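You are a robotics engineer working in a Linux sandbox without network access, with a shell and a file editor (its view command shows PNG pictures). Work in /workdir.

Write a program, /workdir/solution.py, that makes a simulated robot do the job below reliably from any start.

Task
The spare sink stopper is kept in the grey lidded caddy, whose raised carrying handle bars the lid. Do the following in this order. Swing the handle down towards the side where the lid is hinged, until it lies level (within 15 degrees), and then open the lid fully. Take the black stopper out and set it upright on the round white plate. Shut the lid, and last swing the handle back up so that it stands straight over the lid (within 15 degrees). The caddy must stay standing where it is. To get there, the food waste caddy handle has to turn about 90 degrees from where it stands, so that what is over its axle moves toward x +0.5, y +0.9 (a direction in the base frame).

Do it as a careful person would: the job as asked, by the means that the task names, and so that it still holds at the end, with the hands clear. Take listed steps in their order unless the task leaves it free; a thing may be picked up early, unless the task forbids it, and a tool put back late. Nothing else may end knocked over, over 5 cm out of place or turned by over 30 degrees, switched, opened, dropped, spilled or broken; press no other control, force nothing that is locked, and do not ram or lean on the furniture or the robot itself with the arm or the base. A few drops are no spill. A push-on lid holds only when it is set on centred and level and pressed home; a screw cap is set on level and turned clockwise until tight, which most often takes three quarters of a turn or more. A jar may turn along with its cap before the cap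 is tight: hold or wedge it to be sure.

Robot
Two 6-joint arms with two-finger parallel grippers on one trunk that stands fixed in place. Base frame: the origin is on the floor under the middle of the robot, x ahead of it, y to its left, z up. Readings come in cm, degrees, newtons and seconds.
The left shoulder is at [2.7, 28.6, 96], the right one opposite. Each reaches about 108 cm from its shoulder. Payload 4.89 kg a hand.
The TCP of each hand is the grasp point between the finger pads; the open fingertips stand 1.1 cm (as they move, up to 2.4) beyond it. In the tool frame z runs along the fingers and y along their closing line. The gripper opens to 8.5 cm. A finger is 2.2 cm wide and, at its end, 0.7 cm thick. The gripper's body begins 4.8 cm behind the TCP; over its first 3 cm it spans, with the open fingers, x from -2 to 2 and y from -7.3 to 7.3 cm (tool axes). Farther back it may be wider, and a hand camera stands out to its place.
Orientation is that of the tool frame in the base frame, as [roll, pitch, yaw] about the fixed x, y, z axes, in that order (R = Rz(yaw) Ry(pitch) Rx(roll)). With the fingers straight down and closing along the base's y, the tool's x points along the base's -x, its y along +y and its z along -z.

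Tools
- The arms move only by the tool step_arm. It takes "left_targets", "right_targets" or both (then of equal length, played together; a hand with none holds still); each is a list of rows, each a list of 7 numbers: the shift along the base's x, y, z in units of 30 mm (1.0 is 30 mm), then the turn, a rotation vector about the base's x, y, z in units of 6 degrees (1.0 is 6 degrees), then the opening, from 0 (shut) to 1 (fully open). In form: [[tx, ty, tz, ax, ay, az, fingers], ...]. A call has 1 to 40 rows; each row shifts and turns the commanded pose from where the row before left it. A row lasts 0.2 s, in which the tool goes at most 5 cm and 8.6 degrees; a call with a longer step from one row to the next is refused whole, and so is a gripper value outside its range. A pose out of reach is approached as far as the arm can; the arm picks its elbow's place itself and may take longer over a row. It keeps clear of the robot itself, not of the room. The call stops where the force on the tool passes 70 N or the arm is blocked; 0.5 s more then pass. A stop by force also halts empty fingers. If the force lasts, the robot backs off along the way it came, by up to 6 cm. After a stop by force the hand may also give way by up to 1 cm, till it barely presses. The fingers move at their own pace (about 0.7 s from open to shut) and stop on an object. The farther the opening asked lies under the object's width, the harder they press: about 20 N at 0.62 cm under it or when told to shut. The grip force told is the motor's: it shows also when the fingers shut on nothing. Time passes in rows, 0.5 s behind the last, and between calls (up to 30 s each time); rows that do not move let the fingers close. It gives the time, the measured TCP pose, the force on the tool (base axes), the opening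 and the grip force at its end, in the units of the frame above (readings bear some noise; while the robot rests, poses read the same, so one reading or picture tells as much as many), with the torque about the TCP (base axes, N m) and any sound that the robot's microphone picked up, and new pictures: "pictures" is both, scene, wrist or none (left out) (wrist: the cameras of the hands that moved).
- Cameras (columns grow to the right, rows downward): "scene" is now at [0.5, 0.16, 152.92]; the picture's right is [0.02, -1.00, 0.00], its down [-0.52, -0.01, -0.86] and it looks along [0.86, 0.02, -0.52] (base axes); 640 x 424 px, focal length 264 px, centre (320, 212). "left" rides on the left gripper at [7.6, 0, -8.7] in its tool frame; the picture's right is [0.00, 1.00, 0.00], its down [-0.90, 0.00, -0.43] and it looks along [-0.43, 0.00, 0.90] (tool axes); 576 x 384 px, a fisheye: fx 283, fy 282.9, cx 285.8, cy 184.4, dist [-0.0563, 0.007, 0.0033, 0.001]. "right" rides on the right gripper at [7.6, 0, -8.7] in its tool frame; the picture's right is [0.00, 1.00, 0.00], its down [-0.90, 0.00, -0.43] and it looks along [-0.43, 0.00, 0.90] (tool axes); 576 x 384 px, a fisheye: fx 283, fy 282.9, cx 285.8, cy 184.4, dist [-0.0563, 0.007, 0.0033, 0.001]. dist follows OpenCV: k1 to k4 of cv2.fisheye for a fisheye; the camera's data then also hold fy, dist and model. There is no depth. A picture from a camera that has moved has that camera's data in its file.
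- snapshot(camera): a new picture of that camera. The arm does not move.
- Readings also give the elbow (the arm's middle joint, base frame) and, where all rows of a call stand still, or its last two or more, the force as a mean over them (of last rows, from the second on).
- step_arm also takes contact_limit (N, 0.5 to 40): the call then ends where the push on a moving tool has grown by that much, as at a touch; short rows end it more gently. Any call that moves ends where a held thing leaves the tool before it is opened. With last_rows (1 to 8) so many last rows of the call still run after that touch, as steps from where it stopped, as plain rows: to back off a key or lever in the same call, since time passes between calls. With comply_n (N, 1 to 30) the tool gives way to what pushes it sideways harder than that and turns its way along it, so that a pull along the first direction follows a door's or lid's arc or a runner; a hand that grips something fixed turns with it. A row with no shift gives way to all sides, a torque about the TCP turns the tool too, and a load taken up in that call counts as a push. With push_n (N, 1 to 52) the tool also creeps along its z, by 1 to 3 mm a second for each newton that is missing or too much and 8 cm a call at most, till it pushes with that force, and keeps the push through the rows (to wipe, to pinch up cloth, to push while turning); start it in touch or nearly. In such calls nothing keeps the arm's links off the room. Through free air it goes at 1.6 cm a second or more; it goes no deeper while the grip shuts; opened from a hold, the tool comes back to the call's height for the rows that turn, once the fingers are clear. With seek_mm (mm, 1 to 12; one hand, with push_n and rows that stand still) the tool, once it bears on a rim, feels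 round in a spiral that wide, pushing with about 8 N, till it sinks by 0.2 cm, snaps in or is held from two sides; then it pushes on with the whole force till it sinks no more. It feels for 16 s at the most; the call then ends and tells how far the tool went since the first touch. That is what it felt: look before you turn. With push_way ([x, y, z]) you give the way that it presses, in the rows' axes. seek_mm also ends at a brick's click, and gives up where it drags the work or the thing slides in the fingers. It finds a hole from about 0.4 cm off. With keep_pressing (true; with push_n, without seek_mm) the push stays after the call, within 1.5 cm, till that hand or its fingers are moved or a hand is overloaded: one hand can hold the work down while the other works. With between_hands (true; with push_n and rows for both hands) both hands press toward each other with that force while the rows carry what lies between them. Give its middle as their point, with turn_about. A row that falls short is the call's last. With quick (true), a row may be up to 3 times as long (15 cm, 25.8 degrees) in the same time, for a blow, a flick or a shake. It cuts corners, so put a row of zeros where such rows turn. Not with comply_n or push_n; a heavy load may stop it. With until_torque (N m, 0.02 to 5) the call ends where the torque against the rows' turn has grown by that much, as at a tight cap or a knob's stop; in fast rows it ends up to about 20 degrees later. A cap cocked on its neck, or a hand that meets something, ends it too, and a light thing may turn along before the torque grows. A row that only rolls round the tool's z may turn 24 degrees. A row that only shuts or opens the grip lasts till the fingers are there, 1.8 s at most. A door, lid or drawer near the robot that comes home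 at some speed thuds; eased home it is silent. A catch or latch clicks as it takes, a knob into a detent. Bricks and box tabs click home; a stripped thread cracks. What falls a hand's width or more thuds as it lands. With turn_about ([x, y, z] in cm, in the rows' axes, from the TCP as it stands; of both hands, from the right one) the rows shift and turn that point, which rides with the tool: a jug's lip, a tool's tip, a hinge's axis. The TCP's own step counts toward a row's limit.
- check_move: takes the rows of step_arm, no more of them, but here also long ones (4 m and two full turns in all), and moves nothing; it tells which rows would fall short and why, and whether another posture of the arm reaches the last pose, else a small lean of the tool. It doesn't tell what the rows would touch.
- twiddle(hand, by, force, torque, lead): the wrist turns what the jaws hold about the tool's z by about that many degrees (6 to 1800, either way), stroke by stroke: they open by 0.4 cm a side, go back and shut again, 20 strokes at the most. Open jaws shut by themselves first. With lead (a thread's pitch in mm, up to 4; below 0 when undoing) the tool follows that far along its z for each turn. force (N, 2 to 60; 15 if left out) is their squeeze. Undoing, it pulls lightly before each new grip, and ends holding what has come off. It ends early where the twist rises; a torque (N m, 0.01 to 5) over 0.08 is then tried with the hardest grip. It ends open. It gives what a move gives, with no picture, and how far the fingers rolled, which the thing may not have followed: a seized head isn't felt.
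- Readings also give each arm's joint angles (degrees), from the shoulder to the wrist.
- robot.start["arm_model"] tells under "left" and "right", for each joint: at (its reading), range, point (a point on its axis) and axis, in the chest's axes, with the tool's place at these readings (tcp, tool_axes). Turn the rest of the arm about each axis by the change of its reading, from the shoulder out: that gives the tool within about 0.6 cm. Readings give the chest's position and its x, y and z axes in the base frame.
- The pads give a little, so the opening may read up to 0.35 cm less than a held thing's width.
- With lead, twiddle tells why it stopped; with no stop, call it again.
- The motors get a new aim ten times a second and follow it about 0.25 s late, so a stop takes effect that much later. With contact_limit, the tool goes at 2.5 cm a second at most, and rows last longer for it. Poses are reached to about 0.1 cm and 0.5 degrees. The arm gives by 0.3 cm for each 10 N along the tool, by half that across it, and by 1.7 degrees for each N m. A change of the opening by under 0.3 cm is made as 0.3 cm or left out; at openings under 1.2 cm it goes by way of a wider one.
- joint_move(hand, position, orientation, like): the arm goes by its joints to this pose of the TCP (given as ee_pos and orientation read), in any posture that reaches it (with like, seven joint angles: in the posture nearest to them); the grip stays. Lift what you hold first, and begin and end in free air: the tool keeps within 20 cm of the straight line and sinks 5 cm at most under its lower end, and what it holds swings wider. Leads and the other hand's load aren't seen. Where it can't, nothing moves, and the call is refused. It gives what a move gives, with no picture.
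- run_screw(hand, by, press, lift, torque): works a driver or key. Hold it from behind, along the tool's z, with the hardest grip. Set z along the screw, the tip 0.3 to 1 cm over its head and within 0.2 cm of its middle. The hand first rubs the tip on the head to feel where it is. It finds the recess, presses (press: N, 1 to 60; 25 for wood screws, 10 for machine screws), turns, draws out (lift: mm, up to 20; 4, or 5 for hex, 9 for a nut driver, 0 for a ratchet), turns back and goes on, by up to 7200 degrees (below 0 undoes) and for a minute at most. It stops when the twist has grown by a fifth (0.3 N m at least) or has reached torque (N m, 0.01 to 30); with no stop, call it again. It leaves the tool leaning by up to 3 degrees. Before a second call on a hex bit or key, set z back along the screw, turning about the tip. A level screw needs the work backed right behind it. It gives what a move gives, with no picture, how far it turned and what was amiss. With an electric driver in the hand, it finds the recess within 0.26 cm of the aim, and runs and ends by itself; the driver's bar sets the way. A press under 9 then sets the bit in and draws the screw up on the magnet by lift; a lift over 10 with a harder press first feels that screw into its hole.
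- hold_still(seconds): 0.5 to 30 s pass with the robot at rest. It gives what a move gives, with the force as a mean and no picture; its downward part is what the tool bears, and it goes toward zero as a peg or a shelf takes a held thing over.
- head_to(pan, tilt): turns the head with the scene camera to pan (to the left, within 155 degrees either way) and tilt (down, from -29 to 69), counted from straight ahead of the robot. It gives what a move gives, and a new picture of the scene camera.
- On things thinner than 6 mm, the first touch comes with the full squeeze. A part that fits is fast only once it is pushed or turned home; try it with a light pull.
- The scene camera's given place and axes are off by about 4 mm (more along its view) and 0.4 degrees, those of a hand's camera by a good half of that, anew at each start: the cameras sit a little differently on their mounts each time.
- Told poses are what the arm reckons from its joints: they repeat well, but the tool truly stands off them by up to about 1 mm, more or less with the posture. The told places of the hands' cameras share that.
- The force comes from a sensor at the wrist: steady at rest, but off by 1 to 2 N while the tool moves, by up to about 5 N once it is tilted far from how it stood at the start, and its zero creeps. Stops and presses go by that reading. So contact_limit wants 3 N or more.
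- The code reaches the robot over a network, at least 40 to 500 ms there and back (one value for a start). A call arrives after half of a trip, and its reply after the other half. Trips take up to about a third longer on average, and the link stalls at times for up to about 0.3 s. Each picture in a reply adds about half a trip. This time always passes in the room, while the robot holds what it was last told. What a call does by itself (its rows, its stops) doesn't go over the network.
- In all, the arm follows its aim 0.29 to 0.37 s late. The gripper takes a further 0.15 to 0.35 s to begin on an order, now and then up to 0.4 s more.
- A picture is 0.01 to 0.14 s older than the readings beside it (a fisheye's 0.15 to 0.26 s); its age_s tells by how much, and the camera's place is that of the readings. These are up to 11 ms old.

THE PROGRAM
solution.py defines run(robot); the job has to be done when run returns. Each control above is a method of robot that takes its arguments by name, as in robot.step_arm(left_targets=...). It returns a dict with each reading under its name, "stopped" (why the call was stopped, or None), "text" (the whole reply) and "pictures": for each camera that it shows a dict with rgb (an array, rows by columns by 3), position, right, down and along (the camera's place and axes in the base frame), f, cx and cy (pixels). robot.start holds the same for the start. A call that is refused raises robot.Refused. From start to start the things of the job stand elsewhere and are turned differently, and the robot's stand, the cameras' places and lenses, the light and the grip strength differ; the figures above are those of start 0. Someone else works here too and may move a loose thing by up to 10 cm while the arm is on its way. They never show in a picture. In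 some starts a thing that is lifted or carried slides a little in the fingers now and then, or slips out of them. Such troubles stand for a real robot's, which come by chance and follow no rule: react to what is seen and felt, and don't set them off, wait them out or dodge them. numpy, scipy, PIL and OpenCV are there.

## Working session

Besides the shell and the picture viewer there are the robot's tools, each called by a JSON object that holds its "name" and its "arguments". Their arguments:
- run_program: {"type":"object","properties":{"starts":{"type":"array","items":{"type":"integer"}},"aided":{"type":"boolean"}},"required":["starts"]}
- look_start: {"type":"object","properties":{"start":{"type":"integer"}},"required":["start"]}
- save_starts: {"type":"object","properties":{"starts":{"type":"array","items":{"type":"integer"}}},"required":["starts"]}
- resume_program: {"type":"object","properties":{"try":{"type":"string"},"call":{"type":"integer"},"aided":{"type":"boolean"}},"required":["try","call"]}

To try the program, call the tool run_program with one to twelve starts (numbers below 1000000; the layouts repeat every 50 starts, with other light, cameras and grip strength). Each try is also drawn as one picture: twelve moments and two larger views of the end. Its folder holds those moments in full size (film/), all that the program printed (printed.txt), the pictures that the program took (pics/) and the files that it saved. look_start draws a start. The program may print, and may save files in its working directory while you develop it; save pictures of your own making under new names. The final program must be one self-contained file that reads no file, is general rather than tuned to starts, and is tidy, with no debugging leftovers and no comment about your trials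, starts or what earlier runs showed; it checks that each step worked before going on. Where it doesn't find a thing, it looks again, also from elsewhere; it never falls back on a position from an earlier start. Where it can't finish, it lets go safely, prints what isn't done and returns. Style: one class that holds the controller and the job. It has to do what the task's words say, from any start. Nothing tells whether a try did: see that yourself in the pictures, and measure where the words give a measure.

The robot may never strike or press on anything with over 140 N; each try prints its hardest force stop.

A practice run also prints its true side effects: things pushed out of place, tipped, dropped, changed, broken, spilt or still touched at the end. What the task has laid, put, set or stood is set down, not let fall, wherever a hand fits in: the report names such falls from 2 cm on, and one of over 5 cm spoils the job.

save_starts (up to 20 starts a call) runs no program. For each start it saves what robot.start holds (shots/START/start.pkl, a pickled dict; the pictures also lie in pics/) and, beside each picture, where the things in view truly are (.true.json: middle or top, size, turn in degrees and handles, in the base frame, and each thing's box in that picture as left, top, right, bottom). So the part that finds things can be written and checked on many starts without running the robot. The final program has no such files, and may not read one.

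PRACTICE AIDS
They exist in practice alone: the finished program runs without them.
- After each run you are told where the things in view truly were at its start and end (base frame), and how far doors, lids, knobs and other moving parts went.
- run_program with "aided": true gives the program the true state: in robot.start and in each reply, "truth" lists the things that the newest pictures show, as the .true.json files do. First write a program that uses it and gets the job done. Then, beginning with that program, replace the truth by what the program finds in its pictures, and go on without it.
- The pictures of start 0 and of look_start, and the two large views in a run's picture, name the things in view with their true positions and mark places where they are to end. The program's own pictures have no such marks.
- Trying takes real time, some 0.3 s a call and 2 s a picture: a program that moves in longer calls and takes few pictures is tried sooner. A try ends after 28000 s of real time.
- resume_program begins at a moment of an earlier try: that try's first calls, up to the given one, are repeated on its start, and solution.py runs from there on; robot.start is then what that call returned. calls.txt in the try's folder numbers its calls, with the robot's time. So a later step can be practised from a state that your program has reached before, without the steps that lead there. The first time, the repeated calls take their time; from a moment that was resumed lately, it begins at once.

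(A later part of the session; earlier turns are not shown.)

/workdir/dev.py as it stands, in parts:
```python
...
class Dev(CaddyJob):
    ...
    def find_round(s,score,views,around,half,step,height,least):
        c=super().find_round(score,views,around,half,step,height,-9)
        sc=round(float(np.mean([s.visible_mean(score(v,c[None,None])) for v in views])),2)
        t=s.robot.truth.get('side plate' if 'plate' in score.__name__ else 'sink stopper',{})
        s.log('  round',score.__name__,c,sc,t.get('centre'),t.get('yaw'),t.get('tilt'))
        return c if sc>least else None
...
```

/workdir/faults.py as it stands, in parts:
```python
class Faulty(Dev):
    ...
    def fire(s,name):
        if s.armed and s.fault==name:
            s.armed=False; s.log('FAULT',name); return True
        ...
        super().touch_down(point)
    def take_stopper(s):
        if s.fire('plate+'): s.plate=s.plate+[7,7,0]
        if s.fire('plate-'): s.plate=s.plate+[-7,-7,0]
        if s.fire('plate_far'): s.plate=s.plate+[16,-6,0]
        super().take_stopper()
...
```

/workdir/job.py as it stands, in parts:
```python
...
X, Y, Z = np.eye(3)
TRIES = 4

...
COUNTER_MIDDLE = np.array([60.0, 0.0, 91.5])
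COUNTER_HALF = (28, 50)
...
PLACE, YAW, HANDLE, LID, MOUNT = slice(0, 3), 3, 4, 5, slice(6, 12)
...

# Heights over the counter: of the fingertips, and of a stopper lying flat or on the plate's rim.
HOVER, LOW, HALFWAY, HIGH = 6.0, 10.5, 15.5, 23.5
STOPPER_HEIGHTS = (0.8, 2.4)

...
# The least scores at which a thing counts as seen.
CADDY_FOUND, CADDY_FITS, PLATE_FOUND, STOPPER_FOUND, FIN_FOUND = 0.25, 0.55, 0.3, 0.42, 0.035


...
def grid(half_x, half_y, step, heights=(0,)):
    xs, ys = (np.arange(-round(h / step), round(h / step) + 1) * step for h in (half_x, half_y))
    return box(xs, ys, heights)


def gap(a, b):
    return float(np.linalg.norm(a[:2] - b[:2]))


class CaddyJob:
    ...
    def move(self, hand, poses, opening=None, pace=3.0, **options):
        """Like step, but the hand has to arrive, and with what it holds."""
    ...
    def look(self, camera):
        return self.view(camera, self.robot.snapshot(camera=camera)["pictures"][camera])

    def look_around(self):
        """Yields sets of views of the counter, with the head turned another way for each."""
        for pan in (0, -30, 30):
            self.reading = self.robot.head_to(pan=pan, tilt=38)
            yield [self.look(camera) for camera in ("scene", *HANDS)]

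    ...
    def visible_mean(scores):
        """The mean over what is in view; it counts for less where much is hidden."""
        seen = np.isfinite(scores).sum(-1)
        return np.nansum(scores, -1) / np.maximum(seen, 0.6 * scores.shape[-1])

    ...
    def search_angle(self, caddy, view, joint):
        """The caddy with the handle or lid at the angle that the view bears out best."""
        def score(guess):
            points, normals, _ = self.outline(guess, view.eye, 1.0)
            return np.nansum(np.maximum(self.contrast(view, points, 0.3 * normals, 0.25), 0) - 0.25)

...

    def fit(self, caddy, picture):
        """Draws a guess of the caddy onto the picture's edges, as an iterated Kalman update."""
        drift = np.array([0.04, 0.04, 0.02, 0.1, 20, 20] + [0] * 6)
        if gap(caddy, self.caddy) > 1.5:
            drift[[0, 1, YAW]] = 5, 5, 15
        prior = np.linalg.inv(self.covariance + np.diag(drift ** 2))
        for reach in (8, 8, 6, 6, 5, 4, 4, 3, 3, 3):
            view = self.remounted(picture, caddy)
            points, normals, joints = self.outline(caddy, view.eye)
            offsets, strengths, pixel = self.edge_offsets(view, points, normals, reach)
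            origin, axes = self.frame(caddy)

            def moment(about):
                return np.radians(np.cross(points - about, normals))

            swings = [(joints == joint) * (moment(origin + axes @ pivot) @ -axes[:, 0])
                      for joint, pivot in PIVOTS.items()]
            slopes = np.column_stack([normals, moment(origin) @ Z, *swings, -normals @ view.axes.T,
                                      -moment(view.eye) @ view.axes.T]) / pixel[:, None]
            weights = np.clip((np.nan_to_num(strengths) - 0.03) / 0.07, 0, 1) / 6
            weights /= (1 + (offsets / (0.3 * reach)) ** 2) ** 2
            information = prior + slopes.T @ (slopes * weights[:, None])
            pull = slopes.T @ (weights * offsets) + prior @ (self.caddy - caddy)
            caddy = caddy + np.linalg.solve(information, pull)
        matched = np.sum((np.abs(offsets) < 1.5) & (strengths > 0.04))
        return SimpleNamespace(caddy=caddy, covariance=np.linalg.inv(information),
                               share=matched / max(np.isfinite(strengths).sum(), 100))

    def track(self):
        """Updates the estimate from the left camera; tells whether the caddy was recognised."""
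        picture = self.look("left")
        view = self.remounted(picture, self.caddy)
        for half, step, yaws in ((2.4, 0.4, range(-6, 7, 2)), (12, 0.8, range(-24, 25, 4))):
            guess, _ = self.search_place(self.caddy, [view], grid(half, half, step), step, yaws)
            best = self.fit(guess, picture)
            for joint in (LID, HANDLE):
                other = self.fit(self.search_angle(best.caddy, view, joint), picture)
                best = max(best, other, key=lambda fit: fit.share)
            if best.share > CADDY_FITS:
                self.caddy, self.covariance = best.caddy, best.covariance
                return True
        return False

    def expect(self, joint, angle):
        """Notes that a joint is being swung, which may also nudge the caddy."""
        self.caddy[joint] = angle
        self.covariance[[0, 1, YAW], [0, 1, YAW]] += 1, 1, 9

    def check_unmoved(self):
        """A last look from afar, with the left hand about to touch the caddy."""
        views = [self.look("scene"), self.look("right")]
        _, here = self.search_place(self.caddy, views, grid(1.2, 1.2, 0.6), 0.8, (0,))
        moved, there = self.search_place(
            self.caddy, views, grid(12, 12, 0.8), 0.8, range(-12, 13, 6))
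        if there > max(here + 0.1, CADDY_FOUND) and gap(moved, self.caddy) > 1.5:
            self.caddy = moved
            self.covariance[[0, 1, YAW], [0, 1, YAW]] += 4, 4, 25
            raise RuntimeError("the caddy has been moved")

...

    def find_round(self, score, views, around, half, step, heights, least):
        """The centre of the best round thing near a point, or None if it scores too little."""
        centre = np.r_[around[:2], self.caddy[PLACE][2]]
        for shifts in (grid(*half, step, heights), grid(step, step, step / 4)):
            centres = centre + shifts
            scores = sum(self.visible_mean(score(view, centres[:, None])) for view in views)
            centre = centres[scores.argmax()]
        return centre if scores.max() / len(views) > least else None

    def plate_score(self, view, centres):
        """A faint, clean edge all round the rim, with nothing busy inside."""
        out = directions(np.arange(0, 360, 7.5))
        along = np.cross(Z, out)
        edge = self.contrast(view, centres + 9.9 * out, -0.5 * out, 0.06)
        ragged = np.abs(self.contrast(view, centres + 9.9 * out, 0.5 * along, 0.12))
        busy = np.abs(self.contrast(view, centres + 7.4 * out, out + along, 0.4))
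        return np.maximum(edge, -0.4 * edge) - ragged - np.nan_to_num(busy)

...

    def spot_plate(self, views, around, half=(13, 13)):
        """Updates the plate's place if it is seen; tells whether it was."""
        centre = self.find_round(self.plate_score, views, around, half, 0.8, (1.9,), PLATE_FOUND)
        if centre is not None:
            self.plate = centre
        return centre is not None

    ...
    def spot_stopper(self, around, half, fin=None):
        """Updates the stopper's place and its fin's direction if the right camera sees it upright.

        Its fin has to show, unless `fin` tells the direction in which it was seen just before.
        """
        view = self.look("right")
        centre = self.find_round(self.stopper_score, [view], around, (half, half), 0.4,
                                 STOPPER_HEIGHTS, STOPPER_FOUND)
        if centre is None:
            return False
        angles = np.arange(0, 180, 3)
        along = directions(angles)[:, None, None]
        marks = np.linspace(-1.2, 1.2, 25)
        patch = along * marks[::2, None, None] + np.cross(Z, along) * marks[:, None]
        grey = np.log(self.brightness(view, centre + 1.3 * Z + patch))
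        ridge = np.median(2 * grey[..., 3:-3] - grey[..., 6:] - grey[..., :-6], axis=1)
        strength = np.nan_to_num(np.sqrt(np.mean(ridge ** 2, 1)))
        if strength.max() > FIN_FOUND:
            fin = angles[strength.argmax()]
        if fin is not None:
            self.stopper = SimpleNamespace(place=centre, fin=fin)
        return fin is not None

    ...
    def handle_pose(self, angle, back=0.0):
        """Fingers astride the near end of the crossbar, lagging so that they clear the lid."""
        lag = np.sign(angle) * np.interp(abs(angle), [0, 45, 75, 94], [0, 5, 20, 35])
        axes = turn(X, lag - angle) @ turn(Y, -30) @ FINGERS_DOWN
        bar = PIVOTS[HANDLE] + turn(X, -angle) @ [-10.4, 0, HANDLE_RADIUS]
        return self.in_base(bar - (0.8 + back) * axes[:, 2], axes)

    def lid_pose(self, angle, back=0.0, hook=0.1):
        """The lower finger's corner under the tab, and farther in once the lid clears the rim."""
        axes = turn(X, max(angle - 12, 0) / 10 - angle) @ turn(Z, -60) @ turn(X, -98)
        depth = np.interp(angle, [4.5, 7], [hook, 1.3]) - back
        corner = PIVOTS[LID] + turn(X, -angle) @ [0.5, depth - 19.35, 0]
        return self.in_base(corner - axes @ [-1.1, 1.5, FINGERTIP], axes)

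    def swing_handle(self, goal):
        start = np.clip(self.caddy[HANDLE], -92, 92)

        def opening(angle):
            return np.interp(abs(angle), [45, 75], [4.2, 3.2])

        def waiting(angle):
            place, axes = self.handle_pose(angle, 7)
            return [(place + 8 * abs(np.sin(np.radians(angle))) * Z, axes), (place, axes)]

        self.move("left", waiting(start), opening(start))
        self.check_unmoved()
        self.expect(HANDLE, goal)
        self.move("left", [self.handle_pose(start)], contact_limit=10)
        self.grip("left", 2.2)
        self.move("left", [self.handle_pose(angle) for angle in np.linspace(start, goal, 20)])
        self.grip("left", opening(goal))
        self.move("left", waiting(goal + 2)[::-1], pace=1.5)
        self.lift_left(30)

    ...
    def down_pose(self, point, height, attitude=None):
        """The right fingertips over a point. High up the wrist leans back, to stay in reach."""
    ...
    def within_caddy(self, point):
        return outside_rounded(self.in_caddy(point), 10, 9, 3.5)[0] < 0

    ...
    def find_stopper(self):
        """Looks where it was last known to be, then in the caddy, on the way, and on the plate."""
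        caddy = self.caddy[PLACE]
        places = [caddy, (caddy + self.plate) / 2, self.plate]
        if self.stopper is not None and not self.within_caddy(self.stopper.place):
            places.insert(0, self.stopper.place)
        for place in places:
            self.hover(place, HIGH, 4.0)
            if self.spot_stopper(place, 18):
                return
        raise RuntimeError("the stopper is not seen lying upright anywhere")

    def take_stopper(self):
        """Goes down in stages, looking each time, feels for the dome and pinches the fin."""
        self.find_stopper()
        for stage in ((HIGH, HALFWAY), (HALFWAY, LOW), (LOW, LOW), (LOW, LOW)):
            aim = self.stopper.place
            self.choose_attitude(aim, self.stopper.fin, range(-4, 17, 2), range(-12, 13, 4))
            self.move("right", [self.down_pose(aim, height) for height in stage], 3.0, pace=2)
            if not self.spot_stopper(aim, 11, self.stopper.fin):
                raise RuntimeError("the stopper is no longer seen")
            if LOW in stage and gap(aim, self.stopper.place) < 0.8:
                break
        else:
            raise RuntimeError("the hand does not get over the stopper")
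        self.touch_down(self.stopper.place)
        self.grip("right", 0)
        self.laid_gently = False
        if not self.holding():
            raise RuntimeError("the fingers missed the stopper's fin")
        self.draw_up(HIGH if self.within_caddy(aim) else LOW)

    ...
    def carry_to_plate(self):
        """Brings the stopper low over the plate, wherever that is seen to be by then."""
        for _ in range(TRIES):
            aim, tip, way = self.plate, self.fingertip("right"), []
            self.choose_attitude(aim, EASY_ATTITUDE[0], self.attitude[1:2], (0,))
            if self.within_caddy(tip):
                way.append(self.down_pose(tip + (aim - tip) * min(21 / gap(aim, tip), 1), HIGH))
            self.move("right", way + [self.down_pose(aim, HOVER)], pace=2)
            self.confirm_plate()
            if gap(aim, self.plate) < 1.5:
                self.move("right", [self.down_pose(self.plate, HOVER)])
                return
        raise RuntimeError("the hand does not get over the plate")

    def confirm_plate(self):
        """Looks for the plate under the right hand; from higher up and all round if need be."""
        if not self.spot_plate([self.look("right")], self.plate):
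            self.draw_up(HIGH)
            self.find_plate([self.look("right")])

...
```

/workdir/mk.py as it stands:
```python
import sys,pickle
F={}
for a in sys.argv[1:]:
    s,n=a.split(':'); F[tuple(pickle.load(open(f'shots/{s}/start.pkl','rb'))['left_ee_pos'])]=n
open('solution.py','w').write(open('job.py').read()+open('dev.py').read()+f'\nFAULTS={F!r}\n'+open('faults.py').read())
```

```bash
cd /workdir; cp job.py job_v4.py; python - <<'E'
s=open('job.py').read()
def rep(a,b):
    global s
    assert s.count(a)==1,(a,s.count(a)); s=s.replace(a,b)
rep('TRIES = 4','TRIES = 5')
rep('''CADDY_FOUND, CADDY_FITS, PLATE_FOUND, STOPPER_FOUND, FIN_FOUND = 0.25, 0.55, 0.3, 0.42, 0.035
''','''CADDY_FOUND, CADDY_FITS = 0.25, 0.55
PLATE_FOUND, PLATE_NEARBY = 0.5, 0.36
STOPPER_FOUND, STOPPER_IN_SHADE, FIN_FOUND = 0.48, 0.35, 0.035
''')
rep('HOVER, LOW, HALFWAY, HIGH = 6.0, 10.5, 15.5, 23.5','LOW, HALFWAY, HIGH = 10.5, 15.5, 23.5')
rep('''    def fit(self, caddy, picture):
        """Draws a guess of the caddy onto the picture's edges, as an iterated Kalman update."""
        drift = np.array([0.04, 0.04, 0.02, 0.1, 20, 20] + [0] * 6)
        if gap(caddy, self.caddy) > 1.5:
            drift[[0, 1, YAW]] = 5, 5, 15
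''','''    def fit(self, caddy, picture, slack):
        """Draws a guess of the caddy onto the picture's edges, as an iterated Kalman update.

        `slack` is how far the caddy may have slid unnoticed since the last picture.
        """
        drift = np.array([slack, slack, 0.02, 3 * slack, 20, 20] + [0] * 6)
''')
rep('''        for half, step, yaws in ((2.4, 0.4, range(-6, 7, 2)), (12, 0.8, range(-24, 25, 4))):
''','''        near, far = (2.4, 0.4, range(-6, 7, 2), 0.04), (12, 0.8, range(-24, 25, 4), 5)
        for half, step, yaws, slack in (near, far):
''')
rep('best = self.fit(guess, picture)','best = self.fit(guess, picture, slack)')
rep('self.search_angle(best.caddy, view, joint), picture)','self.search_angle(best.caddy, view, joint), picture, slack)')
rep('''    def expect(self, joint, angle):
        """Notes that a joint is being swung, which may also nudge the caddy."""
        self.caddy[joint] = angle
        self.covariance[[0, 1, YAW], [0, 1, YAW]] += 1, 1, 9
''','''    def loosen(self):
        """Notes that the caddy may have been nudged."""
        self.covariance[[0, 1, YAW], [0, 1, YAW]] += 1, 1, 9

    def engage(self, pose):
        """Brings the left fingers gently to the handle or lid, looking before and after."""
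        self.check_unmoved()
        self.loosen()
        self.move("left", [pose], contact_limit=10)
        self.check_unmoved()
''')
rep('''        """A last look from afar, with the left hand about to touch the caddy."""
''','''        """Looks from afar whether the caddy still stands where it was measured."""
''')
rep('''            self.covariance[[0, 1, YAW], [0, 1, YAW]] += 4, 4, 25
''','''            self.loosen()
''')
rep('''        self.check_unmoved()
        self.expect(HANDLE, goal)
        self.move("left", [self.handle_pose(start)], contact_limit=10)
''','''        self.engage(self.handle_pose(start))
        self.caddy[HANDLE] = goal
''')
rep('''        self.check_unmoved()
        self.expect(LID, goal)
        self.move("left", [self.lid_pose(start)], contact_limit=10)
''','''        self.engage(self.lid_pose(start))
        self.caddy[LID] = goal
''')
# move engage to the handle and lid section
a=s.index('    def engage('); b=s.index('    def check_unmoved('); eng=s[a:b]; s=s[:a]+s[b:]
rep('    def swing_handle(',eng+'    def swing_handle(')
a=s.index('    def find_round('); b=s.index('    def plate_score(')
s=s[:a]+'''    def find_round(self, score, view, around, shifts, step, least):
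        """The centre of the best round thing near a point, or None if it scores too little."""
        centre = np.r_[around[:2], self.caddy[PLACE][2]]
        for offsets in (shifts, grid(step, step, step / 4)):
            centres = centre + offsets
            scores = self.visible_mean(score(view, centres[:, None]))
            centre = centres[scores.argmax()]
        return centre if scores.max() > least else None

'''+s[b:]
rep('def find_round(self, score, view, around, shifts, step, least):','def find_round(self, score, view, around, half, step, heights, least):')
rep('for offsets in (shifts, grid(step, step, step / 4)):\n            centres = centre + offsets','for shifts in (grid(*half, step, heights), grid(step, step, step / 4)):\n            centres = centre + shifts')
a=s.index('    def spot_plate('); b=s.index('        angles = np.arange(0, 180, 3)')
s=s[:a]+'''    def spot_plate(self, view, around, half, least):
        """Updates the plate's place if it is seen; tells whether it was."""
        centre = self.find_round(self.plate_score, view, around, half, 0.8, (PLATE_RIM,), least)
        if centre is not None:
            self.plate = centre
        return centre is not None

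    def find_plate(self, views):
        """Searches the counter for the plate, in these views and then all round."""
        for view in chain(views, chain.from_iterable(self.look_around())):
            if self.spot_plate(view, COUNTER_MIDDLE, COUNTER_HALF, PLATE_FOUND):
                return
        raise RuntimeError("the plate is not seen")

    def spot_stopper(self, around, half, fin=None):
        """Updates the stopper's place and its fin's direction if the right camera sees it upright.

        Its fin has to show, unless `fin` tells the direction in which it was seen just before.
        """
        view, least = self.look("right"), STOPPER_FOUND
        if self.within_caddy(around):
            around, half, least = self.caddy[PLACE], 6, STOPPER_IN_SHADE
        centre = self.find_round(
            self.stopper_score, view, around, (half, half), 0.4, STOPPER_HEIGHTS, least)
        if centre is None:
            return False
'''+s[b:]
rep('''# Heights over the counter: of the fingertips, and of a stopper lying flat or on the plate's rim.
''','''# Heights over the counter: of the right fingertips, of the plate's rim, and of the stopper's ring
# when it lies flat or leans on that rim.
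''')
rep('STOPPER_HEIGHTS = (0.8, 2.4)','PLATE_RIM = 1.9\nSTOPPER_HEIGHTS = (0.8, 2.4)')
rep('way + [self.down_pose(aim, HOVER)]','way + [self.down_pose(aim, LOW)]')
rep('self.down_pose(self.plate, HOVER)','self.down_pose(self.plate, 6.5)')
rep('if not self.spot_plate([self.look("right")], self.plate):','if not self.spot_plate(self.look("right"), self.plate, (13, 13), PLATE_NEARBY):')
rep('''        self.find_stopper()
''','''        self.find_stopper()
        self.loosen()
''')
rep('''        places = [caddy, (caddy + self.plate) / 2, self.plate]
''','''        places = [caddy, 0.35 * caddy + 0.65 * self.plate, self.plate]
''')
open('job.py','w').write(s)
d=open('dev.py').read()
d=d.replace("np.mean([s.visible_mean(score(v,c[None,None])) for v in views])","s.visible_mean(score(views,c[None,None]))[0]")
open('dev.py','w').write(d)
f=open('faults.py').read()
f=f.replace("    def take_stopper(s):\n","""    def engage(s,pose):
        if s.caddy[HANDLE]>45 and s.caddy[LID]<45 and s.fire('late'):
            s.move('left',[pose],contact_limit=10); s.caddy[:3]+=[2,2,0]; s.check_unmoved()
        super().engage(pose)
    def take_stopper(s):
""")
open('faults.py','w').write(f)
E
awk 'length>100' job.py; python mk.py 12:miss_a 20:plate_far 6:drop_inner 9:blind 13:late 21:set_far; python -c "import solution"; sed -n '/def find_stopper/,/def take_stopper/p' job.py
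```

```text
    def find_stopper(self):
        """Looks where it was last known to be, then in the caddy, on the way, and on the plate."""
        caddy = self.caddy[PLACE]
        places = [caddy, 0.35 * caddy + 0.65 * self.plate, self.plate]
        if self.stopper is not None and not self.within_caddy(self.stopper.place):
            places.insert(0, self.stopper.place)
        for place in places:
            self.hover(place, HIGH, 4.0)
            if self.spot_stopper(place, 18):
                return
        raise RuntimeError("the stopper is not seen lying upright anywhere")

    def take_stopper(self):
```

```bash
cd /workdir; sed -i 's|0.35 \* caddy + 0.65 \* self.plate|(caddy + 2 * self.plate) / 3|' job.py; python mk.py 12:miss_a 20:plate_far 6:drop_inner 9:blind 13:late 21:set_far; python -c "import solution"
```

```text
(no output)
```

{"name": "run_program", "arguments": {"starts": [12,20,6,9,13,21,50,52,54,55,57,58], "aided": true}}

```text
start 12: the program ran to its end; ended at 223 s after 95 calls; force stops 0; side effects: none; picture: runs/015_start12/film.png
truly, at the start (base frame, cm): food waste caddy handle middle [62.0, 15.0, 116.9], turned to 0.0 degrees (shut -94.0, open 94.0); food waste caddy lid middle [62.0, 14.9, 111.0], turned to -0.0 degrees (shut 0.0, open 108.0); side plate middle [51.4, -23.9, 92.5], turned -170.0 degrees
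truly, at the end (base frame, cm): food waste caddy handle middle [62.3, 14.2, 116.9], turned to -0.3 degrees (shut -94.0, open 94.0); food waste caddy lid middle [62.2, 14.1, 111.0], turned to -0.0 degrees (shut 0.0, open 108.0); sink stopper middle [51.8, -23.2, 93.1], turned -65.0 degrees; side plate middle [51.4, -23.9, 92.5], turned -170.0 degrees; food waste caddy middle [62.2, 14.2, 100.9], turned -26.0 degrees
truly, parts that move: food waste caddy handle turns from -94 (shut) to 94 (open) degrees: 0 at the start, -94 to 0 on the way, -0.3 at the end; food waste caddy lid turns from 0 (shut) to 108 (open) degrees: -0 at the start, -0 to 108 on the way, -0 at the end; spray bottle trigger turns from 0 (shut) to 20 (open) degrees: -0 at the start, -0 to -0 on the way, -0 at the end; kettle lid turns from 0 (shut) to 82 (open) degrees: -0 at the start, -0 to -0 on the way, -0 at the end; kettle switch turns from 0 (shut) to 14 (open) degrees: 0 at the start, 0 to 0 on the way, 0 at the end
fault miss_a
Setback: the fingers missed the stopper's fin

start 20: the program ran to its end; ended at 219 s after 91 calls; force stops 0; side effects: none; picture: runs/015_start20/film.png
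truly, at the start (base frame, cm): food waste caddy handle middle [62.0, 5.0, 116.9], turned to 0.0 degrees (shut -94.0, open 94.0); food waste caddy lid middle [62.0, 4.9, 111.0], turned to -0.0 degrees (shut 0.0, open 108.0); side plate middle [47.3, -28.9, 92.5], turned -25.0 degrees
truly, at the end (base frame, cm): food waste caddy handle middle [62.0, 5.0, 116.9], turned to -0.7 degrees (shut -94.0, open 94.0); food waste caddy lid middle [61.9, 4.8, 111.0], turned to -0.0 degrees (shut 0.0, open 108.0); sink stopper middle [47.3, -29.0, 93.1], turned -65.0 degrees; side plate middle [47.3, -28.9, 92.5], turned -25.0 degrees; food waste caddy middle [62.0, 4.9, 100.9], turned -30.0 degrees
truly, parts that move: food waste caddy handle turns from -94 (shut) to 94 (open) degrees: 0 at the start, -94 to 0 on the way, -0.7 at the end; food waste caddy lid turns from 0 (shut) to 108 (open) degrees: -0 at the start, -0 to 108 on the way, -0 at the end; spray bottle trigger turns from 0 (shut) to 20 (open) degrees: -0 at the start, -0 to -0 on the way, -0 at the end; kettle lid turns from 0 (shut) to 82 (open) degrees: -0 at the start, -0 to -0 on the way, -0 at the end; kettle switch turns from 0 (shut) to 14 (open) degrees: 0 at the start, 0 to 0 on the way, 0 at the end
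fault plate_far

start 6: the program ran to its end; ended at 190 s after 93 calls; force stops 0; side effects: stopper tipped; picture: runs/015_start6/film.png
truly, at the start (base frame, cm): food waste caddy handle middle [57.0, 15.0, 116.9], turned to 0.0 degrees (shut -94.0, open 94.0); food waste caddy lid middle [57.0, 14.9, 111.0], turned to -0.0 degrees (shut 0.0, open 108.0); side plate middle [39.9, -30.8, 92.5], turned -88.0 degrees
truly, at the end (base frame, cm): food waste caddy handle middle [61.7, 23.1, 106.8], turned to -94.0 degrees (shut -94.0, open 94.0); food waste caddy lid middle [63.5, 26.3, 119.4], turned to 108.0 degrees (shut 0.0, open 108.0); sink stopper middle [49.0, -8.7, 92.4], turned -110.0 degrees; side plate middle [39.9, -30.8, 92.5], turned -88.0 degrees; blue dish cloth middle [66.6, -38.6, 91.9], its own corners [[68.4, -38.9, 91.7], [58.5, -45.5, 91.9], [73.0, -44.3, 91.6], [72.3, -29.8, 91.8]], 73% lying open; food waste caddy middle [57.0, 15.0, 100.9], turned -30.0 degrees
truly, parts that move: food waste caddy handle turns from -94 (shut) to 94 (open) degrees: 0 at the start, -94 to 0 on the way, -94 at the end; food waste caddy lid turns from 0 (shut) to 108 (open) degrees: -0 at the start, -0 to 108 on the way, 108 at the end; spray bottle trigger turns from 0 (shut) to 20 (open) degrees: -0 at the start, -0 to -0 on the way, -0 at the end; kettle lid turns from 0 (shut) to 82 (open) degrees: -0 at the start, -0 to -0 on the way, -0 at the end; kettle switch turns from 0 (shut) to 14 (open) degrees: 0 at the start, 0 to 0 on the way, 0 at the end
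fault drop_inner
#46 ['heard: thud']
Setback: the stopper slipped out of the fingers
#64 ['heard: thud']
Setback: the stopper slipped out of the fingers
Setback: the stopper is not seen lying upright anywhere
Setback: the stopper is not seen lying upright anywhere
Setback: the stopper is not seen lying upright anywhere
Giving up, as it did not work in 5 tries. Not done: set the stopper on the plate; shut the lid; swing the handle up

start 9: the program ran to its end; ended at 208 s after 101 calls; force stops 0; side effects: none; picture: runs/015_start9/film.png
truly, at the start (base frame, cm): food waste caddy handle middle [62.0, 15.0, 116.9], turned to 0.0 degrees (shut -94.0, open 94.0); food waste caddy lid middle [62.0, 14.9, 111.0], turned to -0.0 degrees (shut 0.0, open 108.0); side plate middle [65.0, -13.9, 92.5], turned -111.0 degrees
truly, at the end (base frame, cm): food waste caddy handle middle [62.0, 14.9, 116.9], turned to 0.1 degrees (shut -94.0, open 94.0); food waste caddy lid middle [61.9, 14.9, 111.0], turned to -0.0 degrees (shut 0.0, open 108.0); sink stopper middle [65.5, -13.8, 93.1], turned -65.0 degrees; side plate middle [65.0, -13.9, 92.5], turned -111.0 degrees; food waste caddy middle [62.0, 15.0, 100.9], turned -30.0 degrees
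truly, parts that move: food waste caddy handle turns from -94 (shut) to 94 (open) degrees: 0 at the start, -94 to 0.1 on the way, 0.1 at the end; food waste caddy lid turns from 0 (shut) to 108 (open) degrees: -0 at the start, -0 to 108 on the way, -0 at the end; spray bottle trigger turns from 0 (shut) to 20 (open) degrees: -0 at the start, -0 to -0 on the way, -0 at the end; kettle lid turns from 0 (shut) to 82 (open) degrees: -0 at the start, -0 to -0 on the way, -0 at the end; kettle switch turns from 0 (shut) to 14 (open) degrees: 0 at the start, 0 to 0 on the way, 0 at the end
fault blind
Setback: the caddy has been moved

start 13: the program ran to its end; ended at 176 s after 86 calls; force stops 0; side effects: none; picture: runs/015_start13/film.png
truly, at the start (base frame, cm): food waste caddy handle middle [57.0, 10.0, 116.9], turned to 0.0 degrees (shut -94.0, open 94.0); food waste caddy lid middle [57.0, 9.9, 111.0], turned to -0.0 degrees (shut 0.0, open 108.0); side plate middle [63.0, -22.9, 92.5], turned 175.0 degrees
truly, at the end (base frame, cm): food waste caddy handle middle [58.2, 11.8, 116.9], turned to 0.3 degrees (shut -94.0, open 94.0); food waste caddy lid middle [58.2, 11.7, 111.0], turned to -0.0 degrees (shut 0.0, open 108.0); sink stopper middle [63.3, -22.7, 93.1], turned -65.0 degrees; side plate middle [63.0, -22.9, 92.5], turned 175.0 degrees; food waste caddy middle [58.2, 11.8, 100.9], turned -27.0 degrees; kettle lid middle [88.8, -14.8, 113.0], turned to -0.0 degrees (shut 0.0, open 82.0)
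truly, parts that move: food waste caddy handle turns from -94 (shut) to 94 (open) degrees: 0 at the start, -94 to 0.3 on the way, 0.3 at the end; food waste caddy lid turns from 0 (shut) to 108 (open) degrees: -0 at the start, -0 to 108 on the way, -0 at the end; spray bottle trigger turns from 0 (shut) to 20 (open) degrees: -0 at the start, -0 to -0 on the way, -0 at the end; kettle lid turns from 0 (shut) to 82 (open) degrees: -0 at the start, -0 to -0 on the way, -0 at the end; kettle switch turns from 0 (shut) to 14 (open) degrees: 0 at the start, 0 to 0 on the way, 0 at the end; wall cupboard light button slides from 0 (shut) to 2 (open) mm: -0 at the start, -0 to -0 on the way, -0 at the end
fault late

start 21: the program ran to its end; ended at 273 s after 122 calls; force stops 0; side effects: none; picture: runs/015_start21/film.png
truly, at the start (base frame, cm): food waste caddy handle middle [62.0, 10.0, 116.9], turned to 0.0 degrees (shut -94.0, open 94.0); food waste caddy lid middle [62.0, 9.9, 111.0], turned to -0.0 degrees (shut 0.0, open 108.0); side plate middle [52.2, -34.1, 92.5], turned -4.0 degrees
truly, at the end (base frame, cm): food waste caddy handle middle [61.9, 9.8, 116.9], turned to 0.7 degrees (shut -94.0, open 94.0); food waste caddy lid middle [61.9, 9.9, 111.0], turned to -0.0 degrees (shut 0.0, open 108.0); sink stopper middle [52.5, -34.3, 93.1], turned -66.0 degrees; side plate middle [52.1, -34.2, 92.5], turned -3.0 degrees; food waste caddy middle [62.0, 9.9, 100.9], turned -30.0 degrees
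truly, parts that move: food waste caddy handle turns from -94 (shut) to 94 (open) degrees: 0 at the start, -94 to 0.7 on the way, 0.7 at the end; food waste caddy lid turns from 0 (shut) to 108 (open) degrees: -0 at the start, -0 to 108 on the way, -0 at the end; spray bottle trigger turns from 0 (shut) to 20 (open) degrees: -0 at the start, -0 to -0 on the way, -0 at the end; kettle lid turns from 0 (shut) to 82 (open) degrees: -0 at the start, -0 to -0 on the way, -0 at the end; kettle switch turns from 0 (shut) to 14 (open) degrees: 0 at the start, 0 to 0 on the way, 0 at the end
fault set_far

start 50: the program ran to its end; ended at 198 s after 96 calls; force stops 0; side effects: none; picture: runs/015_start50/film.png
truly, at the start (base frame, cm): food waste caddy handle middle [67.0, 10.0, 116.9], turned to 0.0 degrees (shut -94.0, open 94.0); food waste caddy lid middle [67.0, 9.9, 111.0], turned to -0.0 degrees (shut 0.0, open 108.0); side plate middle [55.4, -23.8, 92.5], turned 172.0 degrees
truly, at the end (base frame, cm): food waste caddy handle middle [67.0, 10.0, 116.9], turned to -0.6 degrees (shut -94.0, open 94.0); food waste caddy lid middle [66.9, 9.9, 111.0], turned to -0.0 degrees (shut 0.0, open 108.0); sink stopper middle [55.5, -23.3, 93.1], turned -64.0 degrees; side plate middle [55.4, -23.8, 92.5], turned 172.0 degrees; food waste caddy middle [67.0, 9.9, 100.9], turned -30.0 degrees
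truly, parts that move: food waste caddy handle turns from -94 (shut) to 94 (open) degrees: 0 at the start, -94 to 0 on the way, -0.6 at the end; food waste caddy lid turns from 0 (shut) to 108 (open) degrees: -0 at the start, -0 to 108 on the way, -0 at the end; spray bottle trigger turns from 0 (shut) to 20 (open) degrees: -0 at the start, -0 to -0 on the way, -0 at the end; kettle lid turns from 0 (shut) to 82 (open) degrees: -0 at the start, -0 to -0 on the way, -0 at the end; kettle switch turns from 0 (shut) to 14 (open) degrees: 0 at the start, 0 to 0 on the way, 0 at the end
fault 
Setback: the stopper slipped out of the fingers

start 52: the program ran to its end; ended at 171 s after 83 calls; force stops 0; side effects: none; picture: runs/015_start52/film.png
truly, at the start (base frame, cm): food waste caddy handle middle [57.0, 10.0, 116.9], turned to 0.0 degrees (shut -94.0, open 94.0); food waste caddy lid middle [56.9, 9.9, 111.0], turned to -0.0 degrees (shut 0.0, open 108.0); side plate middle [43.8, -33.6, 92.5], turned 26.0 degrees
truly, at the end (base frame, cm): food waste caddy handle middle [57.0, 10.1, 116.9], turned to -1.3 degrees (shut -94.0, open 94.0); food waste caddy lid middle [56.9, 9.8, 111.0], turned to -0.0 degrees (shut 0.0, open 108.0); sink stopper middle [43.8, -33.9, 93.1], turned -65.0 degrees; side plate middle [43.8, -33.6, 92.5], turned 26.0 degrees; food waste caddy middle [56.9, 9.9, 100.9], turned -29.0 degrees
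truly, parts that move: food waste caddy handle turns from -94 (shut) to 94 (open) degrees: 0 at the start, -94 to 0 on the way, -1.3 at the end; food waste caddy lid turns from 0 (shut) to 108 (open) degrees: -0 at the start, -0 to 108 on the way, -0 at the end; spray bottle trigger turns from 0 (shut) to 20 (open) degrees: -0 at the start, -0 to -0 on the way, -0 at the end; kettle lid turns from 0 (shut) to 82 (open) degrees: -0 at the start, -0 to -0 on the way, -0 at the end; kettle switch turns from 0 (shut) to 14 (open) degrees: 0 at the start, 0 to 0 on the way, 0 at the end
fault

start 54: the program ran to its end; ended at 191 s after 85 calls; force stops 0; side effects: none; picture: runs/015_start54/film.png
truly, at the start (base frame, cm): food waste caddy handle middle [67.0, 10.0, 116.9], turned to 0.0 degrees (shut -94.0, open 94.0); food waste caddy lid middle [66.9, 9.9, 111.0], turned to -0.0 degrees (shut 0.0, open 108.0); side plate middle [54.7, -33.3, 92.5], turned 82.0 degrees
truly, at the end (base frame, cm): food waste caddy handle middle [67.0, 10.0, 116.9], turned to -0.5 degrees (shut -94.0, open 94.0); food waste caddy lid middle [66.9, 9.8, 111.0], turned to -0.0 degrees (shut 0.0, open 108.0); sink stopper middle [54.3, -33.3, 93.1], turned -65.0 degrees; side plate middle [54.7, -33.3, 92.5], turned 82.0 degrees; food waste caddy middle [67.0, 9.9, 100.9], turned -30.0 degrees
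truly, parts that move: food waste caddy handle turns from -94 (shut) to 94 (open) degrees: 0 at the start, -94 to 0 on the way, -0.5 at the end; food waste caddy lid turns from 0 (shut) to 108 (open) degrees: -0 at the start, -0 to 108 on the way, -0 at the end; kettle lid turns from 0 (shut) to 82 (open) degrees: -0 at the start, -0 to -0 on the way, -0 at the end; spray bottle trigger turns from 0 (shut) to 20 (open) degrees: -0 at the start, -0 to -0 on the way, -0 at the end; kettle switch turns from 0 (shut) to 14 (open) degrees: 0 at the start, 0 to 0 on the way, 0 at the end
fault

start 55: the program ran to its end; ended at 184 s after 83 calls; force stops 0; side effects: none; picture: runs/015_start55/film.png
truly, at the start (base frame, cm): food waste caddy handle middle [67.0, 10.0, 116.9], turned to 0.0 degrees (shut -94.0, open 94.0); food waste caddy lid middle [66.9, 9.9, 111.0], turned to -0.0 degrees (shut 0.0, open 108.0); side plate middle [52.1, -29.8, 92.5], turned -56.0 degrees
truly, at the end (base frame, cm): food waste caddy handle middle [67.0, 10.0, 116.9], turned to -0.4 degrees (shut -94.0, open 94.0); food waste caddy lid middle [66.9, 9.9, 111.0], turned to -0.0 degrees (shut 0.0, open 108.0); sink stopper middle [53.0, -29.8, 93.1], turned -65.0 degrees; side plate middle [52.1, -29.8, 92.5], turned -56.0 degrees; food waste caddy middle [67.0, 10.0, 100.9], turned -30.0 degrees
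truly, parts that move: food waste caddy handle turns from -94 (shut) to 94 (open) degrees: 0 at the start, -94 to 0 on the way, -0.4 at the end; food waste caddy lid turns from 0 (shut) to 108 (open) degrees: -0 at the start, -0 to 108 on the way, -0 at the end; spray bottle trigger turns from 0 (shut) to 20 (open) degrees: -0 at the start, -0 to -0 on the way, -0 at the end; kettle lid turns from 0 (shut) to 82 (open) degrees: -0 at the start, -0 to -0 on the way, -0 at the end; kettle switch turns from 0 (shut) to 14 (open) degrees: 0 at the start, 0 to 0 on the way, 0 at the end
fault

start 57: the program ran to its end; ended at 243 s after 122 calls; force stops 0; side effects: none; picture: runs/015_start57/film.png
truly, at the start (base frame, cm): food waste caddy handle middle [57.0, 10.0, 116.9], turned to 0.0 degrees (shut -94.0, open 94.0); food waste caddy lid middle [57.0, 9.9, 111.0], turned to -0.0 degrees (shut 0.0, open 108.0); side plate middle [44.9, -27.7, 92.5], turned -158.0 degrees
truly, at the end (base frame, cm): food waste caddy handle middle [57.0, 10.0, 116.9], turned to -0.5 degrees (shut -94.0, open 94.0); food waste caddy lid middle [56.9, 9.9, 111.0], turned to -0.0 degrees (shut 0.0, open 108.0); sink stopper middle [45.6, -27.4, 93.1], turned -65.0 degrees; side plate middle [44.9, -27.7, 92.5], turned -158.0 degrees; food waste caddy middle [57.0, 9.9, 100.9], turned -30.0 degrees
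truly, parts that move: food waste caddy handle turns from -94 (shut) to 94 (open) degrees: 0 at the start, -94 to 0 on the way, -0.5 at the end; food waste caddy lid turns from 0 (shut) to 108 (open) degrees: -0 at the start, -0 to 108 on the way, -0 at the end; spray bottle trigger turns from 0 (shut) to 20 (open) degrees: -0 at the start, -0 to -0 on the way, -0 at the end; kettle lid turns from 0 (shut) to 82 (open) degrees: -0 at the start, -0 to -0 on the way, -0 at the end; kettle switch turns from 0 (shut) to 14 (open) degrees: 0 at the start, 0 to 0 on the way, 0 at the end
fault 
Setback: the stopper slipped out of the fingers
Setback: the stopper slipped out of the fingers
Setback: the stopper slipped out of the fingers

start 58: the program ran to its end; ended at 177 s after 85 calls; force stops 0; side effects: none; picture: runs/015_start58/film.png
truly, at the start (base frame, cm): food waste caddy handle middle [62.0, 5.0, 116.9], turned to 0.0 degrees (shut -94.0, open 94.0); food waste caddy lid middle [61.9, 4.9, 111.0], turned to -0.0 degrees (shut 0.0, open 108.0); side plate middle [48.6, -31.6, 92.5], turned 47.0 degrees
truly, at the end (base frame, cm): food waste caddy handle middle [61.9, 4.9, 116.9], turned to 0.4 degrees (shut -94.0, open 94.0); food waste caddy lid middle [61.9, 4.9, 111.0], turned to -0.0 degrees (shut 0.0, open 108.0); sink stopper middle [48.6, -30.7, 93.1], turned -65.0 degrees; side plate middle [48.6, -31.6, 92.5], turned 47.0 degrees; food waste caddy middle [62.0, 5.0, 100.9], turned -30.0 degrees
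truly, parts that move: food waste caddy handle turns from -94 (shut) to 94 (open) degrees: 0 at the start, -94 to 0.4 on the way, 0.4 at the end; food waste caddy lid turns from 0 (shut) to 108 (open) degrees: -0 at the start, -0 to 108 on the way, -0 at the end; spray bottle trigger turns from 0 (shut) to 20 (open) degrees: -0 at the start, -0 to -0 on the way, -0 at the end; kettle lid turns from 0 (shut) to 82 (open) degrees: -0 at the start, -0 to -0 on the way, -0 at the end; kettle switch turns from 0 (shut) to 14 (open) degrees: 0 at the start, 0 to 0 on the way, 0 at the end
fault
```

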